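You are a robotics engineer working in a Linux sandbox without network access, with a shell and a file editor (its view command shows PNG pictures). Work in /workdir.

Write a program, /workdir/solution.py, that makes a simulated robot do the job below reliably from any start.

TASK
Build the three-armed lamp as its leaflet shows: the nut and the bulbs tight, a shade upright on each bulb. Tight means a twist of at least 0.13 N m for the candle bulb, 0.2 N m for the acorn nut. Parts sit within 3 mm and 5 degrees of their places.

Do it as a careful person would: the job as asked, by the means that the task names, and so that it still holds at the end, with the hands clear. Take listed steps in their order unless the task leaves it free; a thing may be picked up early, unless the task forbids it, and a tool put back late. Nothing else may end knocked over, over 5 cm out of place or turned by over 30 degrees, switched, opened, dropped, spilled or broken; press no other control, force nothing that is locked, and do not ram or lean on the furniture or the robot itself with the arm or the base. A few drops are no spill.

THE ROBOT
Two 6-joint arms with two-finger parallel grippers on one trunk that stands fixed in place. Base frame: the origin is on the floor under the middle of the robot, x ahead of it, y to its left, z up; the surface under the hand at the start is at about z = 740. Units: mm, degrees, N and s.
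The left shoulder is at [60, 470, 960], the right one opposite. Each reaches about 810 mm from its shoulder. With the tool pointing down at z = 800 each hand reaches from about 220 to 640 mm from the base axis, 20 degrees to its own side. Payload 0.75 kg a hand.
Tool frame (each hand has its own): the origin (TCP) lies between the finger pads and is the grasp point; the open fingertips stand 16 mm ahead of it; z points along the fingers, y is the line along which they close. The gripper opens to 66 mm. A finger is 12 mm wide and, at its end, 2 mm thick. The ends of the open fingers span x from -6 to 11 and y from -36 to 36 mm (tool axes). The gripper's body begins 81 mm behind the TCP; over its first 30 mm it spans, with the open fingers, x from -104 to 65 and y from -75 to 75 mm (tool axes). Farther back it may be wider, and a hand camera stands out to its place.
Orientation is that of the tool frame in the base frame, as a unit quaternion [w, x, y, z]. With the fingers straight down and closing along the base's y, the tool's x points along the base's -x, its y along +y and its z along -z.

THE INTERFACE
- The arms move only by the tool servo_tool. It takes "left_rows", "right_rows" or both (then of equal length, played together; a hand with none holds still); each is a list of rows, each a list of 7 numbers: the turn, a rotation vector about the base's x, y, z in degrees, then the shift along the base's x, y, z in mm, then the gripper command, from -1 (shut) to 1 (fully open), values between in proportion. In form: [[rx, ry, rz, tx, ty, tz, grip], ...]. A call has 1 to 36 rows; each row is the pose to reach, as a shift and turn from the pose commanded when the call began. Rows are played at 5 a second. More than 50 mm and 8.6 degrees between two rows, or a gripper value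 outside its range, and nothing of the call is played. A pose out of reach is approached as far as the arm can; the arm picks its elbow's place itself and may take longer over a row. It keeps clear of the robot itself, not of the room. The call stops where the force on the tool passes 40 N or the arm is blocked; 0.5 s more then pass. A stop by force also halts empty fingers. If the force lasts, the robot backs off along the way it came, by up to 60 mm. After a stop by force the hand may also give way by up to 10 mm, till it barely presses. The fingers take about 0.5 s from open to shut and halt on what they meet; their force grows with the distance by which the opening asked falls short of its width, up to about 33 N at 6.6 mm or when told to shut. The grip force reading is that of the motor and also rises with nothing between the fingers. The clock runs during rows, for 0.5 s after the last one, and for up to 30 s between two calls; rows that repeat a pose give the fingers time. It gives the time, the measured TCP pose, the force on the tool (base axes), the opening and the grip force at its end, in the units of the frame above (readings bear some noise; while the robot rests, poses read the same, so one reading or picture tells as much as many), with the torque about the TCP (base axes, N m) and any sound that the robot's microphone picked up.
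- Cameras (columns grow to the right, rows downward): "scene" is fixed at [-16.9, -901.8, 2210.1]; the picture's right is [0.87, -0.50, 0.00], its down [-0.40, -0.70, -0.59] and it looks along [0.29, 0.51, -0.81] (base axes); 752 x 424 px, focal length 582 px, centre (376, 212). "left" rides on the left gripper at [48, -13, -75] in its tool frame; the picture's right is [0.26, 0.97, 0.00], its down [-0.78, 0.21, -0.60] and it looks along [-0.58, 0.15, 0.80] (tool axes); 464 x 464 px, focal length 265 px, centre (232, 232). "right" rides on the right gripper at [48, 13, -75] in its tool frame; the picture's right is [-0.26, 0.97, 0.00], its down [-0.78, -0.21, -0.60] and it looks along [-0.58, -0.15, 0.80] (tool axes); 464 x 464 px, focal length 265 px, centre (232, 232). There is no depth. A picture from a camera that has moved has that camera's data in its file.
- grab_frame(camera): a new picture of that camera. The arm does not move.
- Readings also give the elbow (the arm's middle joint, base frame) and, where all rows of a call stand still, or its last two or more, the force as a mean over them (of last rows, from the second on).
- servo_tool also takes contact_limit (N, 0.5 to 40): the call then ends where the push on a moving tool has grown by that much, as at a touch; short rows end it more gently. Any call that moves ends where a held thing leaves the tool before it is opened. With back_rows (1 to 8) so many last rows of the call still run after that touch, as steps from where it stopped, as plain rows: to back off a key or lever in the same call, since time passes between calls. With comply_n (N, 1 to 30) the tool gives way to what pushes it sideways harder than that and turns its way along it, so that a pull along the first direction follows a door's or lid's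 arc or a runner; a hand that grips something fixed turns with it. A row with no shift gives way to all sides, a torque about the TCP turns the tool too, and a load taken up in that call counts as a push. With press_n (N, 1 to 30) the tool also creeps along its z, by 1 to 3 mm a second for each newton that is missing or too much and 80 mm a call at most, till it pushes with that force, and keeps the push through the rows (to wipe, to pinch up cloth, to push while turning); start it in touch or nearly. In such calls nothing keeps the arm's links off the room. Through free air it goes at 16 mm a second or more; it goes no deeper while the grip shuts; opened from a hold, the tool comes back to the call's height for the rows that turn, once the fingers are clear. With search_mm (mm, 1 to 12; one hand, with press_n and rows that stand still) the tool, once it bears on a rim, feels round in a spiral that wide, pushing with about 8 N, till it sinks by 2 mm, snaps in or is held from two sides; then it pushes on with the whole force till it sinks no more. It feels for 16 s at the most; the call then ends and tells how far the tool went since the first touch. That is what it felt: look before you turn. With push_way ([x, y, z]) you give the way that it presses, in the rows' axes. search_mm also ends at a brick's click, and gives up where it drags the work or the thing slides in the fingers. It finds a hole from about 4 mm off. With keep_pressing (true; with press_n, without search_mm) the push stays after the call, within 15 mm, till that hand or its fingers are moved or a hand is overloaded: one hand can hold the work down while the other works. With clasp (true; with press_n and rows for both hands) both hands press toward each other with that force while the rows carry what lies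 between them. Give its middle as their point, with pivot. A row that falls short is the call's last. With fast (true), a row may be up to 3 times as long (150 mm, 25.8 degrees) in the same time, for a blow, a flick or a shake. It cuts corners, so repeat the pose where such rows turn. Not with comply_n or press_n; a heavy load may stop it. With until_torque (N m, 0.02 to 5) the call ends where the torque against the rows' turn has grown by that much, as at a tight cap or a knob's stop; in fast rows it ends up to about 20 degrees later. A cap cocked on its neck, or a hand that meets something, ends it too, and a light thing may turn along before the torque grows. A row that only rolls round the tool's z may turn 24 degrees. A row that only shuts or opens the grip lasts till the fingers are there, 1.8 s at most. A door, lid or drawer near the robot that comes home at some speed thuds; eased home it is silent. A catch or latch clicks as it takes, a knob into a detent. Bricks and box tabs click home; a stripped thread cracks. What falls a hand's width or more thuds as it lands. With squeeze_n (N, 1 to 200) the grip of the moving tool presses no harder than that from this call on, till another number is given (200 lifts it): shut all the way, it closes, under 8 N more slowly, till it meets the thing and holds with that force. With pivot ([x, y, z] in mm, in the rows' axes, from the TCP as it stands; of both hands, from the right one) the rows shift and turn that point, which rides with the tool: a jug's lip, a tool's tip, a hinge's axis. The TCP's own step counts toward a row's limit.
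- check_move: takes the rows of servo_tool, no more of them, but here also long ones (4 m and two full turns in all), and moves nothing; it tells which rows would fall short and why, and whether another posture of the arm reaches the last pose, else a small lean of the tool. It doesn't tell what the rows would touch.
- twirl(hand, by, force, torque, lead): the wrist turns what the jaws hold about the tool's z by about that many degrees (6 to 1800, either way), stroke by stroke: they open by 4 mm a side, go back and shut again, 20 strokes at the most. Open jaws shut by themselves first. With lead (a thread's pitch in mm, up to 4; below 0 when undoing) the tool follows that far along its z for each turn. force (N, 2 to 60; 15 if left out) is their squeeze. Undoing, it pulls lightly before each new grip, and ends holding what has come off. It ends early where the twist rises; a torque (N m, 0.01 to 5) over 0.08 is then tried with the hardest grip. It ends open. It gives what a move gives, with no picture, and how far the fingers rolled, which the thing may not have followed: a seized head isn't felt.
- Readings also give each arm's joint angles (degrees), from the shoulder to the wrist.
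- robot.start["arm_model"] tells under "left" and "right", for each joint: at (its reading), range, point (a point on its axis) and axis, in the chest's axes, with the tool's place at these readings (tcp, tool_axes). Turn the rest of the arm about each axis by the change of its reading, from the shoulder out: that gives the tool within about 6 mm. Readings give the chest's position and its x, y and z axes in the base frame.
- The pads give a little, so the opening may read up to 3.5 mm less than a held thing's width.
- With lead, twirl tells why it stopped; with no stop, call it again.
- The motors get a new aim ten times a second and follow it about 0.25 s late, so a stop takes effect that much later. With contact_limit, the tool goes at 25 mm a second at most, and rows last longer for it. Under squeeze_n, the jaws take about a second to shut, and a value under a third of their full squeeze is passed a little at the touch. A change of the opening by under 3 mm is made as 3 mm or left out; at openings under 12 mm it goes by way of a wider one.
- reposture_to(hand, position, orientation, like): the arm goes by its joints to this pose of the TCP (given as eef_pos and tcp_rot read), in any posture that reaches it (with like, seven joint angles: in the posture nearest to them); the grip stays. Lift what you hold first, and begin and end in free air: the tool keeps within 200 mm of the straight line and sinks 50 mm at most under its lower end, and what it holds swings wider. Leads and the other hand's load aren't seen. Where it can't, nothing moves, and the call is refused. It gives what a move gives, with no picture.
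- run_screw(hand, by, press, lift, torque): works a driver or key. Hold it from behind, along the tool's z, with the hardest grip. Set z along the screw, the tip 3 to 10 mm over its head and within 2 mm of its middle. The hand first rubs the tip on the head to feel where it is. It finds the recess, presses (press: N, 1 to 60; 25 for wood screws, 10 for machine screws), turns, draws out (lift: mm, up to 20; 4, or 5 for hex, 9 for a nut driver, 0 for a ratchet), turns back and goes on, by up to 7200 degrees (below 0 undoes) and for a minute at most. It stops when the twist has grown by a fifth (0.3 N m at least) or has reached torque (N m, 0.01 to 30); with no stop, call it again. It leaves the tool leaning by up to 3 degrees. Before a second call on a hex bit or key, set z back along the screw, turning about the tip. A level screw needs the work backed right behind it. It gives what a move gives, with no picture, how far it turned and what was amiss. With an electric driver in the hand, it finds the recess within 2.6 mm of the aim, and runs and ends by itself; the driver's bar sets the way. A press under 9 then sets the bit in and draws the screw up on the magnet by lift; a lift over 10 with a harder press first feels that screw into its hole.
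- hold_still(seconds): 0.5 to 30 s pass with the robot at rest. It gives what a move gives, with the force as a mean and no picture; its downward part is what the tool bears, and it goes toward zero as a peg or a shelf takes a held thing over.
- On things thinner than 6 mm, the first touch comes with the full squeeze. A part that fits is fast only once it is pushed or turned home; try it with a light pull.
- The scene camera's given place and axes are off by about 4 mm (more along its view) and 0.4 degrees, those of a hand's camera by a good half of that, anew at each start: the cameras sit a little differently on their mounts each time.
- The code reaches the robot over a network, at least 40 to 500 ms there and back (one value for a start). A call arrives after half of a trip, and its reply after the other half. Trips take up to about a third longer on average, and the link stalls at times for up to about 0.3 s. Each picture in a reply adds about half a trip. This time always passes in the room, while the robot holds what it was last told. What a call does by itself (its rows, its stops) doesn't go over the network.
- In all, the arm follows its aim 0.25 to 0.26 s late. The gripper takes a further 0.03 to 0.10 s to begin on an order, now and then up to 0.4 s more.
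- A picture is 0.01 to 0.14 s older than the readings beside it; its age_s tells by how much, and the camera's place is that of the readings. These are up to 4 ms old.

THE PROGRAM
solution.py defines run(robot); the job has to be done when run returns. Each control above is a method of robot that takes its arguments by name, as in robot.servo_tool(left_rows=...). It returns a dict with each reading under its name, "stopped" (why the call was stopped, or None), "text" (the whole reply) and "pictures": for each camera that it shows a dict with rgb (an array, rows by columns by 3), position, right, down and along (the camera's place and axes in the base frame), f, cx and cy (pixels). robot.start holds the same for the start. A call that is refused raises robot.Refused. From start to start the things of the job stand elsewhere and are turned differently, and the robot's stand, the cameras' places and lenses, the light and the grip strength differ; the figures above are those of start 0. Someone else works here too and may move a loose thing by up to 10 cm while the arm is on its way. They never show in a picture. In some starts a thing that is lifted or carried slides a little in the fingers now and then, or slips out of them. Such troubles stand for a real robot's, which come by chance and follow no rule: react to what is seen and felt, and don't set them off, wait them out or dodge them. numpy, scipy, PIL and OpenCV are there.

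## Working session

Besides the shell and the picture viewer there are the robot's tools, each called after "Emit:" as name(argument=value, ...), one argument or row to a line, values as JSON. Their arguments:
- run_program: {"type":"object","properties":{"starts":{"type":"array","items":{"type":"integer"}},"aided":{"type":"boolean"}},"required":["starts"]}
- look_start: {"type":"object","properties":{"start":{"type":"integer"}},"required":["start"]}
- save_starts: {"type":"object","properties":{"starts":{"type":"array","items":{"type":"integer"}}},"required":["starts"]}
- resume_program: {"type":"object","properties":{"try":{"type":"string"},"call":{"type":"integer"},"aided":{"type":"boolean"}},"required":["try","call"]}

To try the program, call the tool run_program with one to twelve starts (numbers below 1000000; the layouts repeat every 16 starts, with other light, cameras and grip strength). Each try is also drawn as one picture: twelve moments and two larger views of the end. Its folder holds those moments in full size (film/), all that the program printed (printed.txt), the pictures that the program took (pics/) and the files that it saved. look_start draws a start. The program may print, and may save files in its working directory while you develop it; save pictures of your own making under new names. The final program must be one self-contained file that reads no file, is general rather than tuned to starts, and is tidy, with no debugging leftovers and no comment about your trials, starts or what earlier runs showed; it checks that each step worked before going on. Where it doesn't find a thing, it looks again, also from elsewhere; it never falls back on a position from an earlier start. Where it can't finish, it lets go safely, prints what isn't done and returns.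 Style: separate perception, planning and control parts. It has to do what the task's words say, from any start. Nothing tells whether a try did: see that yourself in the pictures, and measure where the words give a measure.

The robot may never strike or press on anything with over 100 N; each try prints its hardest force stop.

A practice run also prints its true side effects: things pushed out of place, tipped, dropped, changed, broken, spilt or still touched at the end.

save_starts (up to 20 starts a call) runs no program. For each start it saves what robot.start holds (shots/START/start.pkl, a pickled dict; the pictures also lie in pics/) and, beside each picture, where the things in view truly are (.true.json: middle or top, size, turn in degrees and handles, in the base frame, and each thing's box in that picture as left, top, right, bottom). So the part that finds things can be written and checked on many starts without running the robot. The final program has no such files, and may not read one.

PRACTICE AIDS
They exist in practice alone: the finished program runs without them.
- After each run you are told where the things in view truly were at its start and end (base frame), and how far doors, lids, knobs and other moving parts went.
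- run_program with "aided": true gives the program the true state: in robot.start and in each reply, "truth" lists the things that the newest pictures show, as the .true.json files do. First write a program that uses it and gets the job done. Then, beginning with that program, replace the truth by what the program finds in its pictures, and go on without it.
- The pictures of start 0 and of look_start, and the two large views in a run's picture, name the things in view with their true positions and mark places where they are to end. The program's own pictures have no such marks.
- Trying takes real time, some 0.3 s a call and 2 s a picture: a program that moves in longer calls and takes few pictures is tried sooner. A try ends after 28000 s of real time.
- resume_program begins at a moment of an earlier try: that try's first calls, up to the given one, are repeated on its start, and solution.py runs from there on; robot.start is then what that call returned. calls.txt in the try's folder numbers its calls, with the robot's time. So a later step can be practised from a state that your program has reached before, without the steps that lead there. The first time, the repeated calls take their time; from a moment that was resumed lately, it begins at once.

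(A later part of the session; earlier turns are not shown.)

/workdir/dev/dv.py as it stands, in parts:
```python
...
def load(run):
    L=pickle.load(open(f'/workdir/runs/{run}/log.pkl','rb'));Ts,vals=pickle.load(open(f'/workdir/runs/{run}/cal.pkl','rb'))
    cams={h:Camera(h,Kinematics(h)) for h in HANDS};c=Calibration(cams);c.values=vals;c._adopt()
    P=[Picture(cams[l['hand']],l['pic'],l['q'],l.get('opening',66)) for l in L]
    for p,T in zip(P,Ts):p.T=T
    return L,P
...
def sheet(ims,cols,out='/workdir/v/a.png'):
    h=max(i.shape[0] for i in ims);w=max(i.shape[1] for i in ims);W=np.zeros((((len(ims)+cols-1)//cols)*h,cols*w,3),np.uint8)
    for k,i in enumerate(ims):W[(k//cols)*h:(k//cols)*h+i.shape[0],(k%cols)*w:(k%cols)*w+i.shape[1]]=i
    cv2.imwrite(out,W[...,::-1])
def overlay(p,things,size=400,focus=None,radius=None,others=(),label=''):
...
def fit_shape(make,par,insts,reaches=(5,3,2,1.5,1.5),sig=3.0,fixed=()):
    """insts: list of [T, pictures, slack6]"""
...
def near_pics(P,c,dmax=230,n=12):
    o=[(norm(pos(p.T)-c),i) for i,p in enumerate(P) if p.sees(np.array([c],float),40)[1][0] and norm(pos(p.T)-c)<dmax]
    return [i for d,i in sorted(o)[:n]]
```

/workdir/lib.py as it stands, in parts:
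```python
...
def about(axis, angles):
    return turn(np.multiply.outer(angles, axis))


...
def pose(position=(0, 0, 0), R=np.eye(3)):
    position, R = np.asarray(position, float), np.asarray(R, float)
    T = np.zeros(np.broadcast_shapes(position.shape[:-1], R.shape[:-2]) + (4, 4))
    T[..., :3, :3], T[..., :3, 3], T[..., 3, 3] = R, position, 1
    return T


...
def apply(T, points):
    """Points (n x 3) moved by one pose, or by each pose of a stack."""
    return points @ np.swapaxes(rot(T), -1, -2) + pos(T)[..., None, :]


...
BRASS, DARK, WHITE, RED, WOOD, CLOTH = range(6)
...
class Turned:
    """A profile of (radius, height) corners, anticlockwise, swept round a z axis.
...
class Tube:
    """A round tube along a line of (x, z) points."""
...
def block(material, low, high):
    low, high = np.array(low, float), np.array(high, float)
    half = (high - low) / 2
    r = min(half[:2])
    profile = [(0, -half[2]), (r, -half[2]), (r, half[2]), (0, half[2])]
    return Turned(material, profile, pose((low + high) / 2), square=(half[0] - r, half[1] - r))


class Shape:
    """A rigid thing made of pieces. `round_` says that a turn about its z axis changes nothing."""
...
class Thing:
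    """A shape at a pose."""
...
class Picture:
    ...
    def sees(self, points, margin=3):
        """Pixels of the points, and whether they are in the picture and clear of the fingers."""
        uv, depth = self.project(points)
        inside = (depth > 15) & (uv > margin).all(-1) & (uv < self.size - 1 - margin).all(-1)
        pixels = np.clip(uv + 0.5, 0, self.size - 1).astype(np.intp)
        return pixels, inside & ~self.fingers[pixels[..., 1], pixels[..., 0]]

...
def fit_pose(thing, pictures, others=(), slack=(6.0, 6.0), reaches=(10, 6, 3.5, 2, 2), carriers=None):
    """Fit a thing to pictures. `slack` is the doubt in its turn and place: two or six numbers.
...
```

View /workdir/v/a.png

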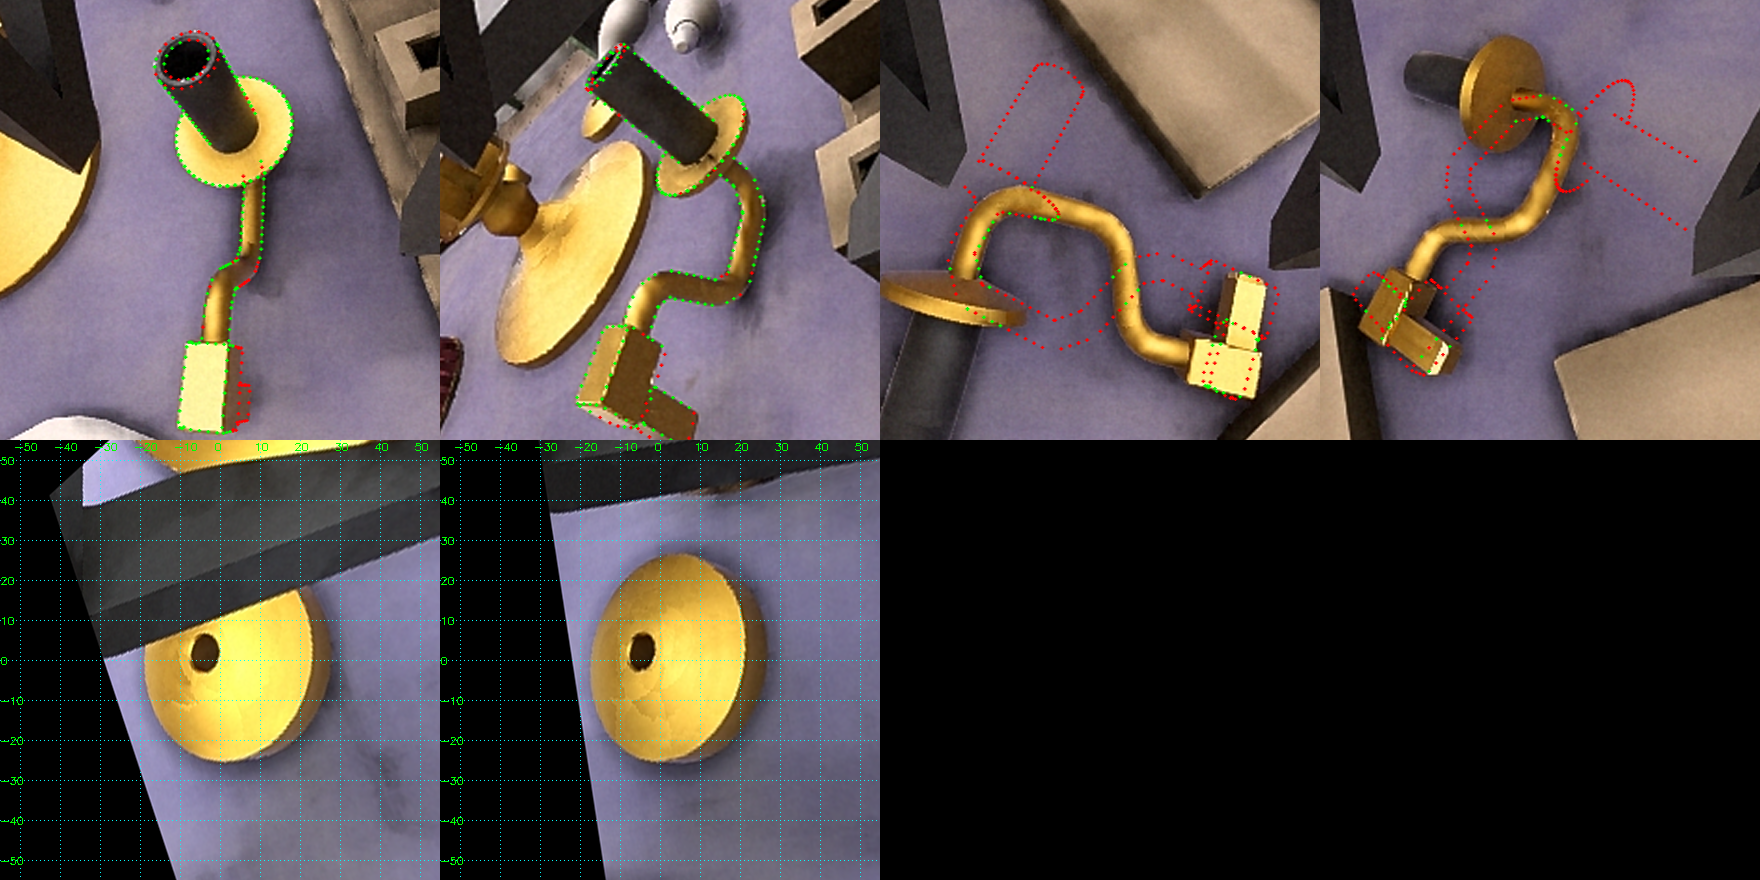

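```bash
cd /workdir; cat > dev/models0.py <<'E'
from dev.dv import *
def arm(pw=5,pl=20,pc=4,pz=2,bx0=-6.5,bx1=15.5,by=6.5,bh=15,tz=8,x1=28,x2=35.4,z2=3.4,x3=43.5,z3=-18,x4=51.6,z4=-25.3,x5=80.7,z5=-25,x6=90,z6=-15.3,tr=4.2,hx=90,zp0=1,zp1=6,zp2=9.5,rp=23,rh=10.3,ri=7.2,zh=57):
    return Shape('arm',[Turned(BRASS,[(0,-pl),(pc,-pl),(pw,-pl+pz),(pw,0),(0,0)],square=(0,0)),block(BRASS,[bx0,-by,0],[bx1,by,bh]),
      Tube(BRASS,[(bx1,tz),(x1,tz),(x2,z2),(x3,z3),(x4,z4),(x5,z5),(x6,z6),(hx,zp0)],tr),
      Turned(BRASS,[(0,zp0),(5,zp0),(rp,zp1),(rp,zp2),(0,zp2)],pose([hx,0,0])),Turned(DARK,[(rh,zp2),(rh,zh),(ri,zh),(ri,zh-18),(0,zh-18)],pose([hx,0,0]))])
def nut(r0=11,r1=12.3,z1=4,r2=13,z2=17,r3=9,z3=27,r4=1.5,h=36,ri=4.5):return Shape('s',[Turned(BRASS,[(0,14),(ri,14),(ri,0),(r0,0),(r1,z1),(r2,z2),(r3,z3),(r4,h),(0,h)])])
def cover(R=26,h0=6.,r1=16,z1=12.5,r2=7,h=16,ri=4.8,R0=26.):return Shape('c',[Turned(BRASS,[(ri,0),(R0,0),(R,h0),(r1,z1),(r2,h),(ri,h),(ri,0)])])
def bulb(r0=4,rc=6.8,z0=3,zc=19,r1=8.5,z1=22,r2=14,z2=31,r3=17.3,z3=42,r4=16.5,z4=53,r5=12.5,z5=68,r6=7,z6=82,r7=2.5,h=90):
    return Shape('b',[Turned(WHITE,[(0,0),(r0,0),(rc,z0),(rc,zc),(r1,z1),(r2,z2),(r3,z3),(r4,z4),(r5,z5),(r6,z6),(r7,h),(0,h)])])
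def shade(rb=52,hb=3.5,r0=51,r1=29.3,rt=29.5,ht=71.5,h=75,ri=25.3):
    return Shape('s',[Turned(RED,[(r0,hb),(r1,ht)]),Turned(WOOD,[(rb-3,0),(rb,0),(rb,hb)]),Turned(WOOD,[(rt,ht),(rt,h),(ri,h),(ri,ht)])])
def score(sh,T,pics):
    s=0
    for p in pics:
        px,ok=p.sees(apply(T,sh.points));s+=(p.classes[px[:,1],px[:,0],sh.materials]*ok).mean()
    return s
def search(sh,c,Rs,pics,n=3):
    Ts=[pose(c,R)@pose(-sh.middle) for R in Rs];Ts.sort(key=lambda T:-score(sh,T,pics))
    return max((fit_pose(Thing(sh,T),pics,slack=(15,10),reaches=(20,12,8,5,3,2,2)) for T in Ts[:n]),key=lambda f:f.share)
E
cat > t.py <<'E'
from dev.models0 import *
L,P=load('004_start4')
G=pose([150,-480,0],about(Z,0.65))@pose([-150,480,0]);g=lambda c:apply(G,np.array([c],float))[0]
A=arm();f=fit_pose(Thing(A,G@pose([502,182,783],about(Z,162)@about(Y,3))@pose([-54,0,-14])),P[32:44],slack=(8,8),reaches=(20,12,8,5,3,2,2))
b=search(A,g([394,426,756]),[about(Z,y)@about(X,s) for y in range(0,360,10) for s in(105,-105)],[P[i] for i in(17,20,21,23)]);print(b.share)
I=[[f.T,P[32:44],[3]*6],[b.T,P[17:28],[3]*6]];A=fit_shape(arm,defs(arm),I,(5,3,2,1.5,1.5))
ims=[overlay(P[i],[Thing(A,I[k][0])],300) for k,i in((0,33),(0,40),(1,20),(1,23))]
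N=nut();b=search(N,g([312,-58,753]),[about(Z,y)@about(X,90) for y in range(0,360,15)],P[47:59]);I=[[b.T,P[47:59],[3]*6]];N=fit_shape(nut,defs(nut),I,fixed=('z1','z3'))
ims+=[overlay(P[i],[Thing(N,I[0][0])],300) for i in(47,55)]
ii=near_pics(P,g([307,63,748]),300,20);I=[[pose(g([307,63,740])),[P[i] for i in ii],[.01,.01,.01,3,3,.5]]];N=fit_shape(cover,defs(cover),I,fixed=('z1',))
ims+=[overlay(P[i],[Thing(N,I[0][0])],300) for i in(ii[3],58)]
I=[]
for c in([318,166,757],[562,99,757]):
    ii=near_pics(P,g(c),300,12);b=search(bulb(),g(c),[about(Z,y)@about(X,103) for y in range(0,360,15)],[P[i] for i in ii]);I.append([b.T,[P[i] for i in ii],[3]*6]);print(b.share,ii)
N=fit_shape(bulb,defs(bulb),I,fixed=('z0','z1','z2','z3','z4','z5','z6'))
ims+=[overlay(p,[Thing(N,I[1][0])],300) for p in I[1][1][:2]]
I=[[pose([470,-103,740]),P[67:77],[.01,.01,.01,3,3,.3]]];N=fit_shape(shade,defs(shade),I,fixed=('hb','ht'))
ims+=[overlay(P[i],[Thing(N,I[0][0])],300) for i in(71,75)]
sheet(ims,6)
E
python3 t.py
```

```text
0.1926662103739808
pw=5.07(0.04), pl=20.48(0.14), pc=4.27(0.19), pz=0.91(0.15), bx0=-6.55(0.10), bx1=15.49(0.11), by=6.56(0.05), bh=13.73(0.17), tz=6.94(0.23), x1=28.19(0.73), x2=35.41(0.30), z2=2.23(0.63), x3=43.20(0.37), z3=-18.76(0.78), x4=51.83(0.74), z4=-26.47(0.35), x5=81.19(0.40), z5=-26.69(0.27), x6=90.19(0.16), z6=-16.51(0.40), tr=4.23(0.03), hx=90.04(0.08), zp0=1.69(0.36), zp1=6.82(0.21), zp2=8.11(0.19), rp=22.99(0.03), rh=10.34(0.03), ri=7.21(0.06), zh=54.91(0.19) inl 0.49
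   [545.8  168.81 775.12] [ -5.57   0.39 162.59]
   [335.55 402.37 754.5 ] [86.45 28.26 39.86]
r0=10.60(0.09), r1=12.30(0.07), r2=12.23(0.08), z2=17.87(0.31), r3=8.40(0.09), r4=1.75(0.11), h=35.85(0.08), ri=4.33(0.13) inl 0.88
   [295.39 -43.33 753.33] [79.36 44.5  24.49]
R=25.86(0.04), h0=9.09(0.19), r1=17.47(1.70), r2=6.19(2.15), h=15.91(0.23), ri=4.46(0.09), R0=25.66(0.10) inl 0.93
   [301.74  63.73 739.97] [0. 0. 0.]
0.7715486657286624 [2, 5, 1, 34, 12, 8, 6, 7, 0]
0.5828152454654437 [38, 34, 40, 36, 35, 43, 6, 41, 4, 5, 42]
r0=3.59(0.21), rc=6.70(0.08), zc=16.69(0.21), r1=10.88(0.18), r2=15.56(0.12), r3=17.67(0.09), r4=16.66(0.10), r5=12.74(0.12), r6=6.52(0.15), r7=2.80(0.19), h=87.70(0.22) inl 0.81
   [352.1  168.99 766.69] [ 73.14 -81.22 -55.24]
   [544.83  62.74 766.38] [ 11.75 131.5  104.26]Traceback (most recent call last):
  File "/workdir/t.py", line 17, in <module>
    I=[[pose([470,-103,740]),P[67:77],[.01,.01,.01,3,3,.3]]];N=fit_shape(shade,defs(shade),I,fixed=('hb','ht'))
                                                               ~~~~~~~~~^^^^^^^^^^^^^^^^^^^^^^^^^^^^^^^^^^^^^^^
  File "/workdir/dev/dv.py", line 46, in fit_shape
    S=Sighting(Thing(sh,T),p)
  File "/workdir/lib.py", line 692, in __init__
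    columns = thing.shape.edges(eye, gap)
  File "/workdir/lib.py", line 375, in edges
    parts = [piece.edges(eye, gap) for piece in self.pieces]
             ~~~~~~~~~~~^^^^^^^^^^
  File "/workdir/lib.py", line 300, in edges
    rows = np.vstack(rows) @ rot(self.place).T
           ~~~~~~~~~^^^^^^
    return _nx.concatenate(arrs, 0, dtype=dtype, casting=casting)
           ~~~~~~~~~~~~~~~^^^^^^^^^^^^^^^^^^^^^^^^^^^^^^^^^^^^^^^
ValueError: need at least one array to concatenate
```

View /workdir/v/a.png

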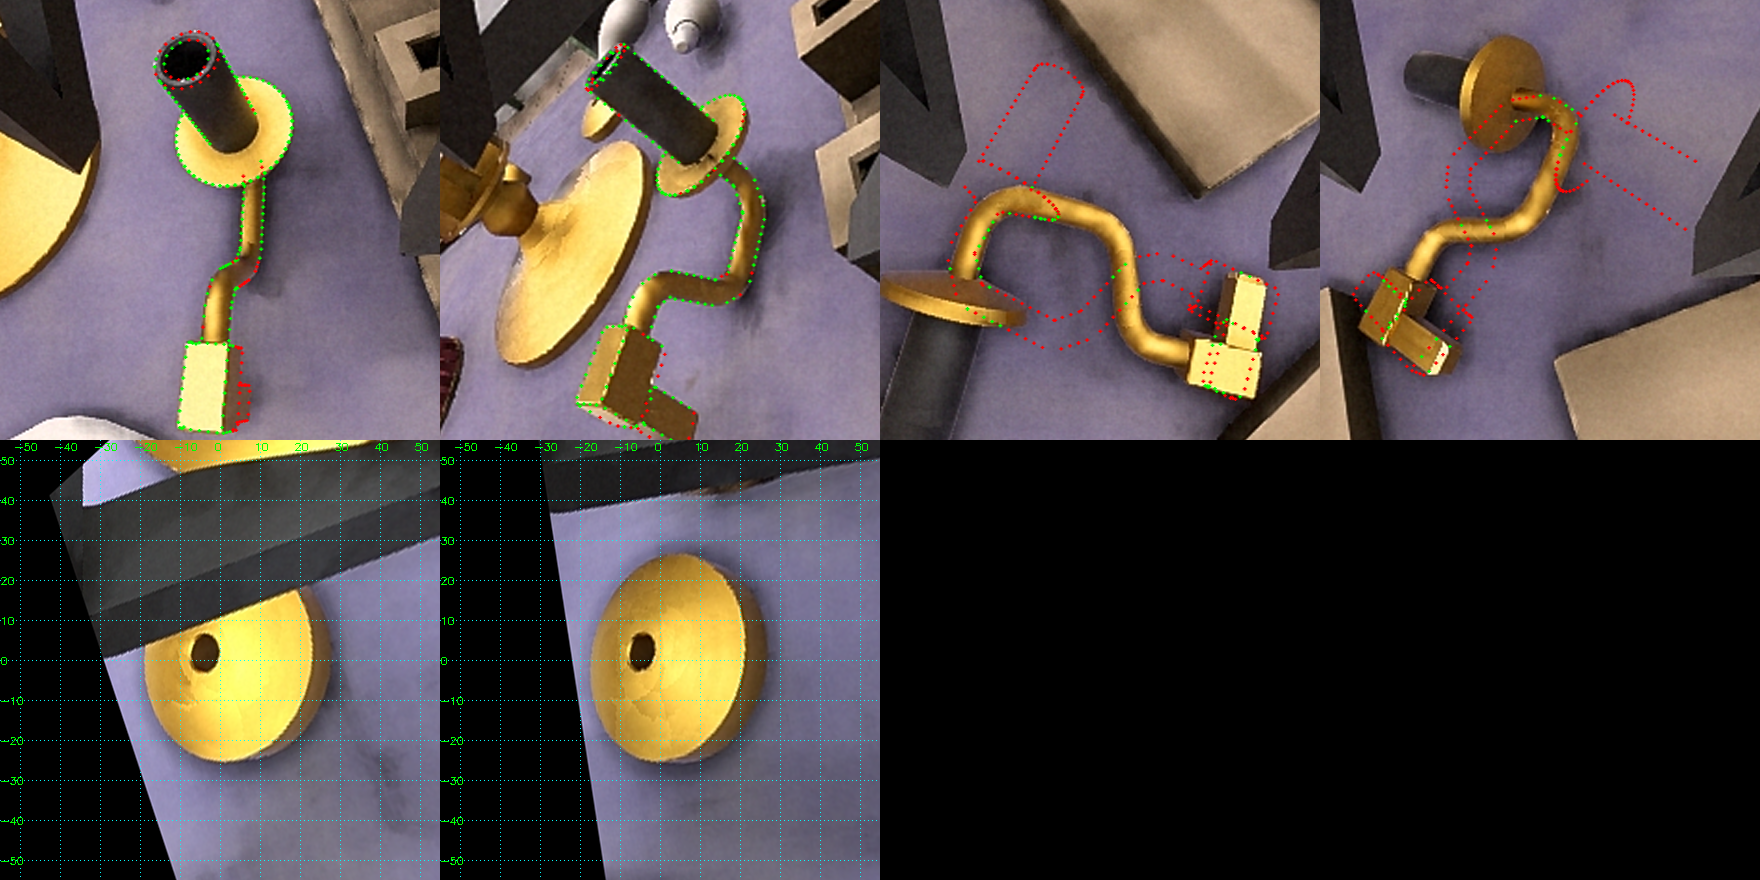

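```bash
cd /workdir && cat build.sh && wc -l src/*.py dev/*.py && cat src/a_geometry.py src/b_shapes.py src/c_parts.py
```

```text
#!/bin/bash
# build.sh [extra dev file]  -> solution.py ; lib.py always holds the sources alone
cd /workdir; cat src/[a-z]_*.py > lib.py; cat lib.py "$@" > solution.py
  195 src/a_geometry.py
  207 src/b_shapes.py
    3 src/c_parts.py
  255 src/d_pictures.py
  111 src/e_fitting.py
   10 dev/cal4.py
   70 dev/dv.py
    7 dev/fitk2.py
   31 dev/fitk3.py
   19 dev/models0.py
  908 total
"""Builds the three-armed lamp: arms, cover, nut, sleeves, bulbs and shades, in the leaflet's order.

The file runs from geometry and part models over perception, planning and control to the job.
Lengths are in mm, angles in degrees; a pose is a 4 x 4 matrix in the base frame.
"""
import itertools

import cv2
import numpy as np
from scipy import ndimage
from scipy.spatial.transform import Rotation

# ======================================================================================
# Geometry
# ======================================================================================

X, Y, Z = np.eye(3)
TABLE_Z = 740.0
HANDS = ("left", "right")


def norm(v):
    return np.linalg.norm(v, axis=-1)


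def unit(v):
    v = np.asarray(v, float)
    return v / np.maximum(norm(v), 1e-9)[..., None]


def dot(a, b):
    return np.sum(a * b, axis=-1)


def angle_between(a, b):
    return np.degrees(np.arccos(np.clip(dot(unit(a), unit(b)), -1, 1)))


def turn(vector):
    """Rotation matrices from rotation vectors."""
    vector = np.array(vector, float)
    matrices = Rotation.from_rotvec(vector.reshape(-1, 3), degrees=True).as_matrix()
    return matrices.reshape(vector.shape + (3,))


def turn_vector(R):
    vectors = Rotation.from_matrix(np.reshape(R, (-1, 3, 3))).as_rotvec(degrees=True)
    return vectors.reshape(np.shape(R)[:-1])


def about(axis, angles):
    return turn(np.multiply.outer(angles, axis))


def turn_onto(a, b):
    """The shortest rotation that takes direction a to direction b."""
    axis = np.cross(a, b)
    if norm(axis) < 1e-9:
        axis = np.cross(a, X if abs(unit(a)[0]) < 0.9 else Y)
    return turn(unit(axis) * angle_between(a, b))


def pose(position=(0, 0, 0), R=np.eye(3)):
    position, R = np.asarray(position, float), np.asarray(R, float)
    T = np.zeros(np.broadcast_shapes(position.shape[:-1], R.shape[:-2]) + (4, 4))
    T[..., :3, :3], T[..., :3, 3], T[..., 3, 3] = R, position, 1
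    return T


def pos(T):
    return T[..., :3, 3]


def rot(T):
    return T[..., :3, :3]


def axis_z(T):
    return T[..., :3, 2]


def inverse(T):
    back = np.swapaxes(rot(T), -1, -2)
    return pose(-(back @ pos(T)[..., None])[..., 0], back)


def apply(T, points):
    """Points (n x 3) moved by one pose, or by each pose of a stack."""
    return points @ np.swapaxes(rot(T), -1, -2) + pos(T)[..., None, :]


def shifted(T, shift):
    return pose(pos(T) + shift, rot(T))


def nudged(T, step):
    """T turned about its own origin by step[:3] and shifted by step[3:], in the outer axes."""
    return pose(pos(T) + step[..., 3:], turn(step[..., :3]) @ rot(T))


def difference(A, B):
    """The step that nudges B onto A."""
    return np.concatenate([turn_vector(rot(A) @ np.swapaxes(rot(B), -1, -2)), pos(A) - pos(B)], -1)


def frame(z, y):
    """Rotations with the given z axis, and a y axis as near to the given one as may be."""
    z = unit(z)
    x = unit(np.cross(y, z))
    return np.stack([x, np.cross(z, x), np.broadcast_to(z, x.shape)], -1)


def heading(angles, rise=0.0):
    a, e = np.broadcast_arrays(np.radians(angles), np.radians(rise))
    return np.stack([np.cos(a) * np.cos(e), np.sin(a) * np.cos(e), np.sin(e)], -1)


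def azimuth(v):
    return np.degrees(np.arctan2(v[..., 1], v[..., 0]))


def wrap(angles):
    return (angles + 180) % 360 - 180


def motion_jacobian(levers):
    """How points at these levers from a body's origin move with the body's step."""
    J = np.zeros((len(levers), 3, 6))
    J[:, :, :3] = np.radians(np.cross(np.eye(3)[None], levers[:, None]).transpose(0, 2, 1))
    J[:, :, 3:] = np.eye(3)
    return J


# ======================================================================================
# Kinematics
# ======================================================================================

class Kinematics:
    """One arm: its joints' geometry, and the zero offsets that part true from read angles."""

    LIMITS = np.array([[-175, 175], [-104, 70], [2, 178], [-175, 175], [-105, 126], [-175, 175.0]])
    UPPER = np.array([59.6, 0, 300.0])
    FORE = 300.0
    HAND = 199.7

    def __init__(self, hand):
        side = 1 if hand == "left" else -1
        self.shoulder = np.array([60.0, 470.0 * side, 960.0])
        self.signs = np.array([-side, 1, 1, -side, 1, -side], float)
        self.offsets = np.zeros(6)

    def links(self, joints, true=True):
        """Elbow, wrist and tool pose for joint readings."""
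        a = (joints + self.offsets * true) * self.signs
        base = about(Z, a[..., 0])
        elbow = self.shoulder + base @ about(Y, a[..., 1]) @ self.UPPER
        fore = base @ about(Y, a[..., 1] + a[..., 2])
        wrist = elbow + fore[..., 2] * self.FORE
        R = fore @ about(Z, a[..., 3]) @ about(Y, a[..., 4]) @ about(Z, a[..., 5])
        return elbow, wrist, pose(wrist + R[..., 2] * self.HAND, R)

    def tool(self, joints, true=True):
        return self.links(joints, true)[2]

    def solve(self, T, true=True):
        """Joint readings (... x 2 x 6) for tool poses, with the wrist bent either way; NaN out of reach."""
        w = pos(T) - axis_z(T) * self.HAND - self.shoulder
        upper = norm(self.UPPER)
        crank = np.arctan2(self.UPPER[0], self.UPPER[2])
        cosine = (dot(w, w) - upper ** 2 - self.FORE ** 2) / (2 * upper * self.FORE)
        bend = np.arccos(np.clip(cosine, -1, 1))
        lean = np.arctan2(norm(w[..., :2]), w[..., 2])
        lean = lean - np.arctan2(self.FORE * np.sin(bend), upper + self.FORE * np.cos(bend))
        arm = np.stack([azimuth(w), np.degrees(lean - crank), np.degrees(bend + crank)], -1)
        fore = about(Z, arm[..., 0]) @ about(Y, arm[..., 1] + arm[..., 2])
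        M = np.swapaxes(fore, -1, -2) @ rot(T)
        wrist = np.degrees(np.stack([np.arctan2(M[..., 1, 2], M[..., 0, 2]),
                                     np.arccos(np.clip(M[..., 2, 2], -1, 1)),
                                     np.arctan2(M[..., 2, 1], -M[..., 2, 0])], -1))
        flipped = wrap(wrist * [1, -1, 1] + [180, 0, 180])
        both = np.stack([np.concatenate([arm, w], -1) for w in (wrist, flipped)], -2)
        both[np.abs(cosine) > 1] = np.nan
        return both * self.signs - self.offsets * true

    def nearest(self, T, joints, true=True):
        """The solution nearest to the given readings."""
        both = self.solve(T, true)
        both[..., [3, 5]] = (joints[..., None, :] + wrap(both - joints[..., None, :]))[..., [3, 5]]
        gaps = np.abs(both - joints[..., None, :]).sum(-1)
        return np.where((gaps[..., 1] < gaps[..., 0])[..., None], both[..., 1, :], both[..., 0, :])

    def room(self, joints):
        """Degrees left to the nearest joint end or to a stretched elbow; negative beyond."""
        left = np.minimum(joints - self.LIMITS[:, 0], self.LIMITS[:, 1] - joints).min(-1)
        return np.nan_to_num(np.minimum(left, (joints[..., 2] - 20) / 2), nan=-99)


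# ======================================================================================
# Shapes: distances for clearance and sight lines, edges for matching with pictures
# ======================================================================================

BRASS, DARK, WHITE, RED, WOOD, CLOTH = range(6)


def polyline_distance(points, line):
    best = np.full(points.shape[:-1], np.inf)
    for a, b in zip(line[:-1], line[1:]):
        along = np.clip(dot(points - a, b - a) / max(dot(b - a, b - a), 1e-9), 0, 1)
        best = np.minimum(best, norm(points - a - along[..., None] * (b - a)))
    return best


def spread(a, b, gap):
    """Evenly spaced points inside the segment from a to b."""
    count = max(1, round(float(norm(b - a)) / gap))
    return a + np.outer((np.arange(count) + 0.5) / count, b - a)


class Field:
    """A function of the plane, tabulated round an outline and continued outward like a distance."""

    def __init__(self, outline, function):
        self.low, self.high = outline.min(0) - 20, outline.max(0) + 20
        self.cell = max(0.25, (self.high - self.low).max() / 500)
        axes = [np.arange(a, b + 2 * self.cell, self.cell) for a, b in zip(self.low, self.high)]
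        self.values = function(np.stack(np.meshgrid(*axes, indexing="ij"), -1)).astype(np.float32)

    def __call__(self, u, v):
        cu, cv = np.clip(u, self.low[0], self.high[0]), np.clip(v, self.low[1], self.high[1])
        i = ((cu - self.low[0]) / self.cell + 0.5).astype(np.intp)
        j = ((cv - self.low[1]) / self.cell + 0.5).astype(np.intp)
        return np.hypot(self.values[i, j], np.hypot(u - cu, v - cv)) * np.sign(self.values[i, j])


class Turned:
    """A profile of (radius, height) corners, anticlockwise, swept round a z axis.

    With `square` it is swept round a rectangle whose half sides exceed the radius by that pair.
    """

    def __init__(self, material, profile, place=pose(), square=None):
        self.material, self.place, self.square = material, place, square
        self.profile = np.array(profile, float)
        self.field = None
        sides = np.diff(self.profile, axis=0)
        self.normals = unit(np.stack([sides[:, 1], -sides[:, 0]], -1))

    def _signed_distance(self, points):
        mirrored = np.stack([np.abs(points[..., 0]), points[..., 1]], -1)
        inside = np.zeros(points.shape[:-1], bool)
        for a, b in zip(self.profile, np.roll(self.profile, -1, 0)):
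            if a[1] != b[1]:
                crossing = a[0] + (mirrored[..., 1] - a[1]) * (b[0] - a[0]) / (b[1] - a[1])
                inside ^= ((a[1] > mirrored[..., 1]) != (b[1] > mirrored[..., 1])) & (mirrored[..., 0] < crossing)
        return np.maximum(polyline_distance(mirrored, self.profile), 1e-3) * np.where(inside, -1, 1)

    def distance(self, points):
        if self.field is None:
            self.field = Field(self.profile, self._signed_distance)
        p = (points - pos(self.place)) @ rot(self.place)
        if self.square is None:
            return self.field(np.hypot(p[..., 0], p[..., 1]), p[..., 2])
        u, v = np.abs(p[..., 0]) - self.square[0], np.abs(p[..., 1]) - self.square[1]
        return self.field(np.maximum(np.maximum(u, v), 0), p[..., 2])

    def _ring(self, radius, height, gap):
        """Points round the axis, with the level outward direction at each."""
        if self.square is None:
            out = heading(np.linspace(0, 360, max(8, int(6.3 * radius / gap)), endpoint=False))
            return out * radius + Z * height, out
        half = np.array([radius + self.square[0], radius + self.square[1], 0])
        sides = [(spread((o + np.cross(Z, o)) * half, (o - np.cross(Z, o)) * half, gap), o) for o in (X, Y, -X, -Y)]
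        return (np.vstack([p for p, _ in sides]) + Z * height,
                np.vstack([np.tile(o, (len(p), 1)) for p, o in sides]))

    def surface(self, gap):
        """Points on the surface, and its normals there."""
        points, normals = [], []
        for a, b, n in zip(self.profile[:-1], self.profile[1:], self.normals):
            for radius, height in spread(a, b, gap):
                ring, out = self._ring(radius, height, gap)
                points.append(ring)
                normals.append(out * n[0] + Z * n[1])
        return apply(self.place, np.vstack(points)), np.vstack(normals) @ rot(self.place).T

    def edges(self, eye, gap):
        """Rows of point, tangent and the normals of the two faces, for the edges seen from the eye."""
        eye = (eye - pos(self.place)) @ rot(self.place)
        rows = []
        closed = np.allclose(self.profile[0], self.profile[-1])
        for k in range(0 if closed else 1, len(self.profile) - 1):
            before, after = self.normals[k - 1], self.normals[k]
            ring, out = self._ring(*self.profile[k], gap)
            n1, n2 = out * before[0] + Z * before[1], out * after[0] + Z * after[1]
            shown = (dot(before, after) < 0.85) | (dot(eye - ring, n1) * dot(eye - ring, n2) < 0)
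            rows.append(np.stack([ring, np.cross(Z, out), n1, n2], 1)[shown])
        for a, b, n in zip(self.profile[:-1], self.profile[1:], self.normals):
            if n[0] > 0.05:
                rows += self._lengthwise_edges(a, b, n, eye, gap)
        rows = np.vstack(rows) @ rot(self.place).T
        rows[:, 0] += pos(self.place)
        return rows

    def _lengthwise_edges(self, a, b, n, eye, gap):
        if self.square is None:
            cosine = (dot(a, n) - eye[2] * n[1]) / max(norm(eye[:2]) * n[0], 1e-9)
            if abs(cosine) >= 0.98:
                return []
            outs = heading(azimuth(eye) + np.degrees(np.arccos(cosine)) * np.array([1, -1]))
            lines = [(o * a[0], o * b[0], o, o) for o in outs]
        else:
            extra = np.array([*self.square, 0])
            lines = [((o + t) * (a[0] + extra), (o + t) * (b[0] + extra), o, t) for o in (X, -X) for t in (Y, -Y)]
        rows = []
        for start, end, o1, o2 in lines:
            start, end = start + Z * a[1], end + Z * b[1]
            rest = [unit(end - start), o1 * n[0] + Z * n[1], o2 * n[0] + Z * n[1]]
            rows.append(np.array([[point, *rest] for point in spread(start, end, gap)]))
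        return rows


class Tube:
    """A round tube along a line of (x, z) points."""

    def __init__(self, material, line, radius):
        self.material, self.line, self.radius = material, np.array(line, float), radius
        self.field = None

    def distance(self, points):
        if self.field is None:
            self.field = Field(self.line, lambda p: np.maximum(polyline_distance(p, self.line), 1e-3))
        return np.hypot(self.field(points[..., 0], points[..., 2]), points[..., 1]) - self.radius

    def _core(self, gap):
        line = np.insert(self.line, 1, 0, axis=1)
        pieces = [(spread(a, b, gap), unit(b - a)) for a, b in zip(line[:-1], line[1:])]
        return np.vstack([p for p, _ in pieces]), np.vstack([np.tile(t, (len(p), 1)) for p, t in pieces])

    def surface(self, gap):
        core, along = self._core(gap)
        normals = np.vstack([np.cross(along, Y) * c + Y * s for c, s, _ in heading(np.arange(0, 360, 60))])
        return np.tile(core, (6, 1)) + normals * self.radius, normals

    def edges(self, eye, gap):
        core, along = self._core(gap)
        side = unit(np.cross(along, eye - core))
        return np.vstack([np.stack([core + s * self.radius, along, s, s], 1) for s in (side, -side)])


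def block(material, low, high):
    low, high = np.array(low, float), np.array(high, float)
    half = (high - low) / 2
    r = min(half[:2])
    profile = [(0, -half[2]), (r, -half[2]), (r, half[2]), (0, half[2])]
    return Turned(material, profile, pose((low + high) / 2), square=(half[0] - r, half[1] - r))


class Shape:
    """A rigid thing made of pieces. `round_` says that a turn about its z axis changes nothing."""

    def __init__(self, name, pieces, round_=False):
        self.name, self.pieces, self.round = name, pieces, round_
        samples = [piece.surface(4.0) for piece in pieces]
        self.points = np.vstack([p for p, _ in samples])
        self.normals = np.vstack([n for _, n in samples])
        self.materials = np.concatenate([np.full(len(p), piece.material) for (p, _), piece in zip(samples, pieces)])
        self.middle = (self.points.min(0) + self.points.max(0)) / 2
        self.radius = norm(self.points - self.middle).max() + 2

    def distance(self, points):
        return np.minimum.reduce([piece.distance(points) for piece in self.pieces])

    def edges(self, eye, gap):
        """Points, tangents, outward directions, whether each lies on an outline, and materials."""
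        parts = [piece.edges(eye, gap) for piece in self.pieces]
        materials = np.concatenate([np.full(len(rows), piece.material) for rows, piece in zip(parts, self.pieces)])
        point, tangent, n1, n2 = np.vstack(parts).transpose(1, 0, 2)
        sight = unit(eye - point)
        facing = np.stack([dot(sight, n1), dot(sight, n2)])
        shown = facing.max(0) > -0.12
        outline = facing.min(0) < 0.08
        return point[shown], tangent[shown], unit(n1 + n2)[shown], outline[shown], materials[shown]


class Thing:
    """A shape at a pose."""

    def __init__(self, shape, T):
        self.shape, self.T = shape, T

    @property
    def middle(self):
        return apply(self.T, self.shape.middle[None])[0]

    def distance(self, points, within):
        """Distances of points from the thing, cut off at `within`."""
        result = np.full(points.shape[:-1], float(within))
        offset = points - self.middle
        near = np.einsum("...i,...i", offset, offset) < (self.shape.radius + within) ** 2
        if near.any():
            result[near] = np.minimum(within, self.shape.distance((points[near] - pos(self.T)) @ rot(self.T)))
        return result
def finger_hulls(opening):
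    h=opening/2
    return [np.array([[-6,s*h,16],[6,s*h,16],[6,s*(h+2),16],[-6,s*(h+2),16],[18,s*h,-55],[-18,s*h,-55],[18,s*(h+40),-35],[-18,s*(h+40),-35]],float) for s in(1,-1)]
```

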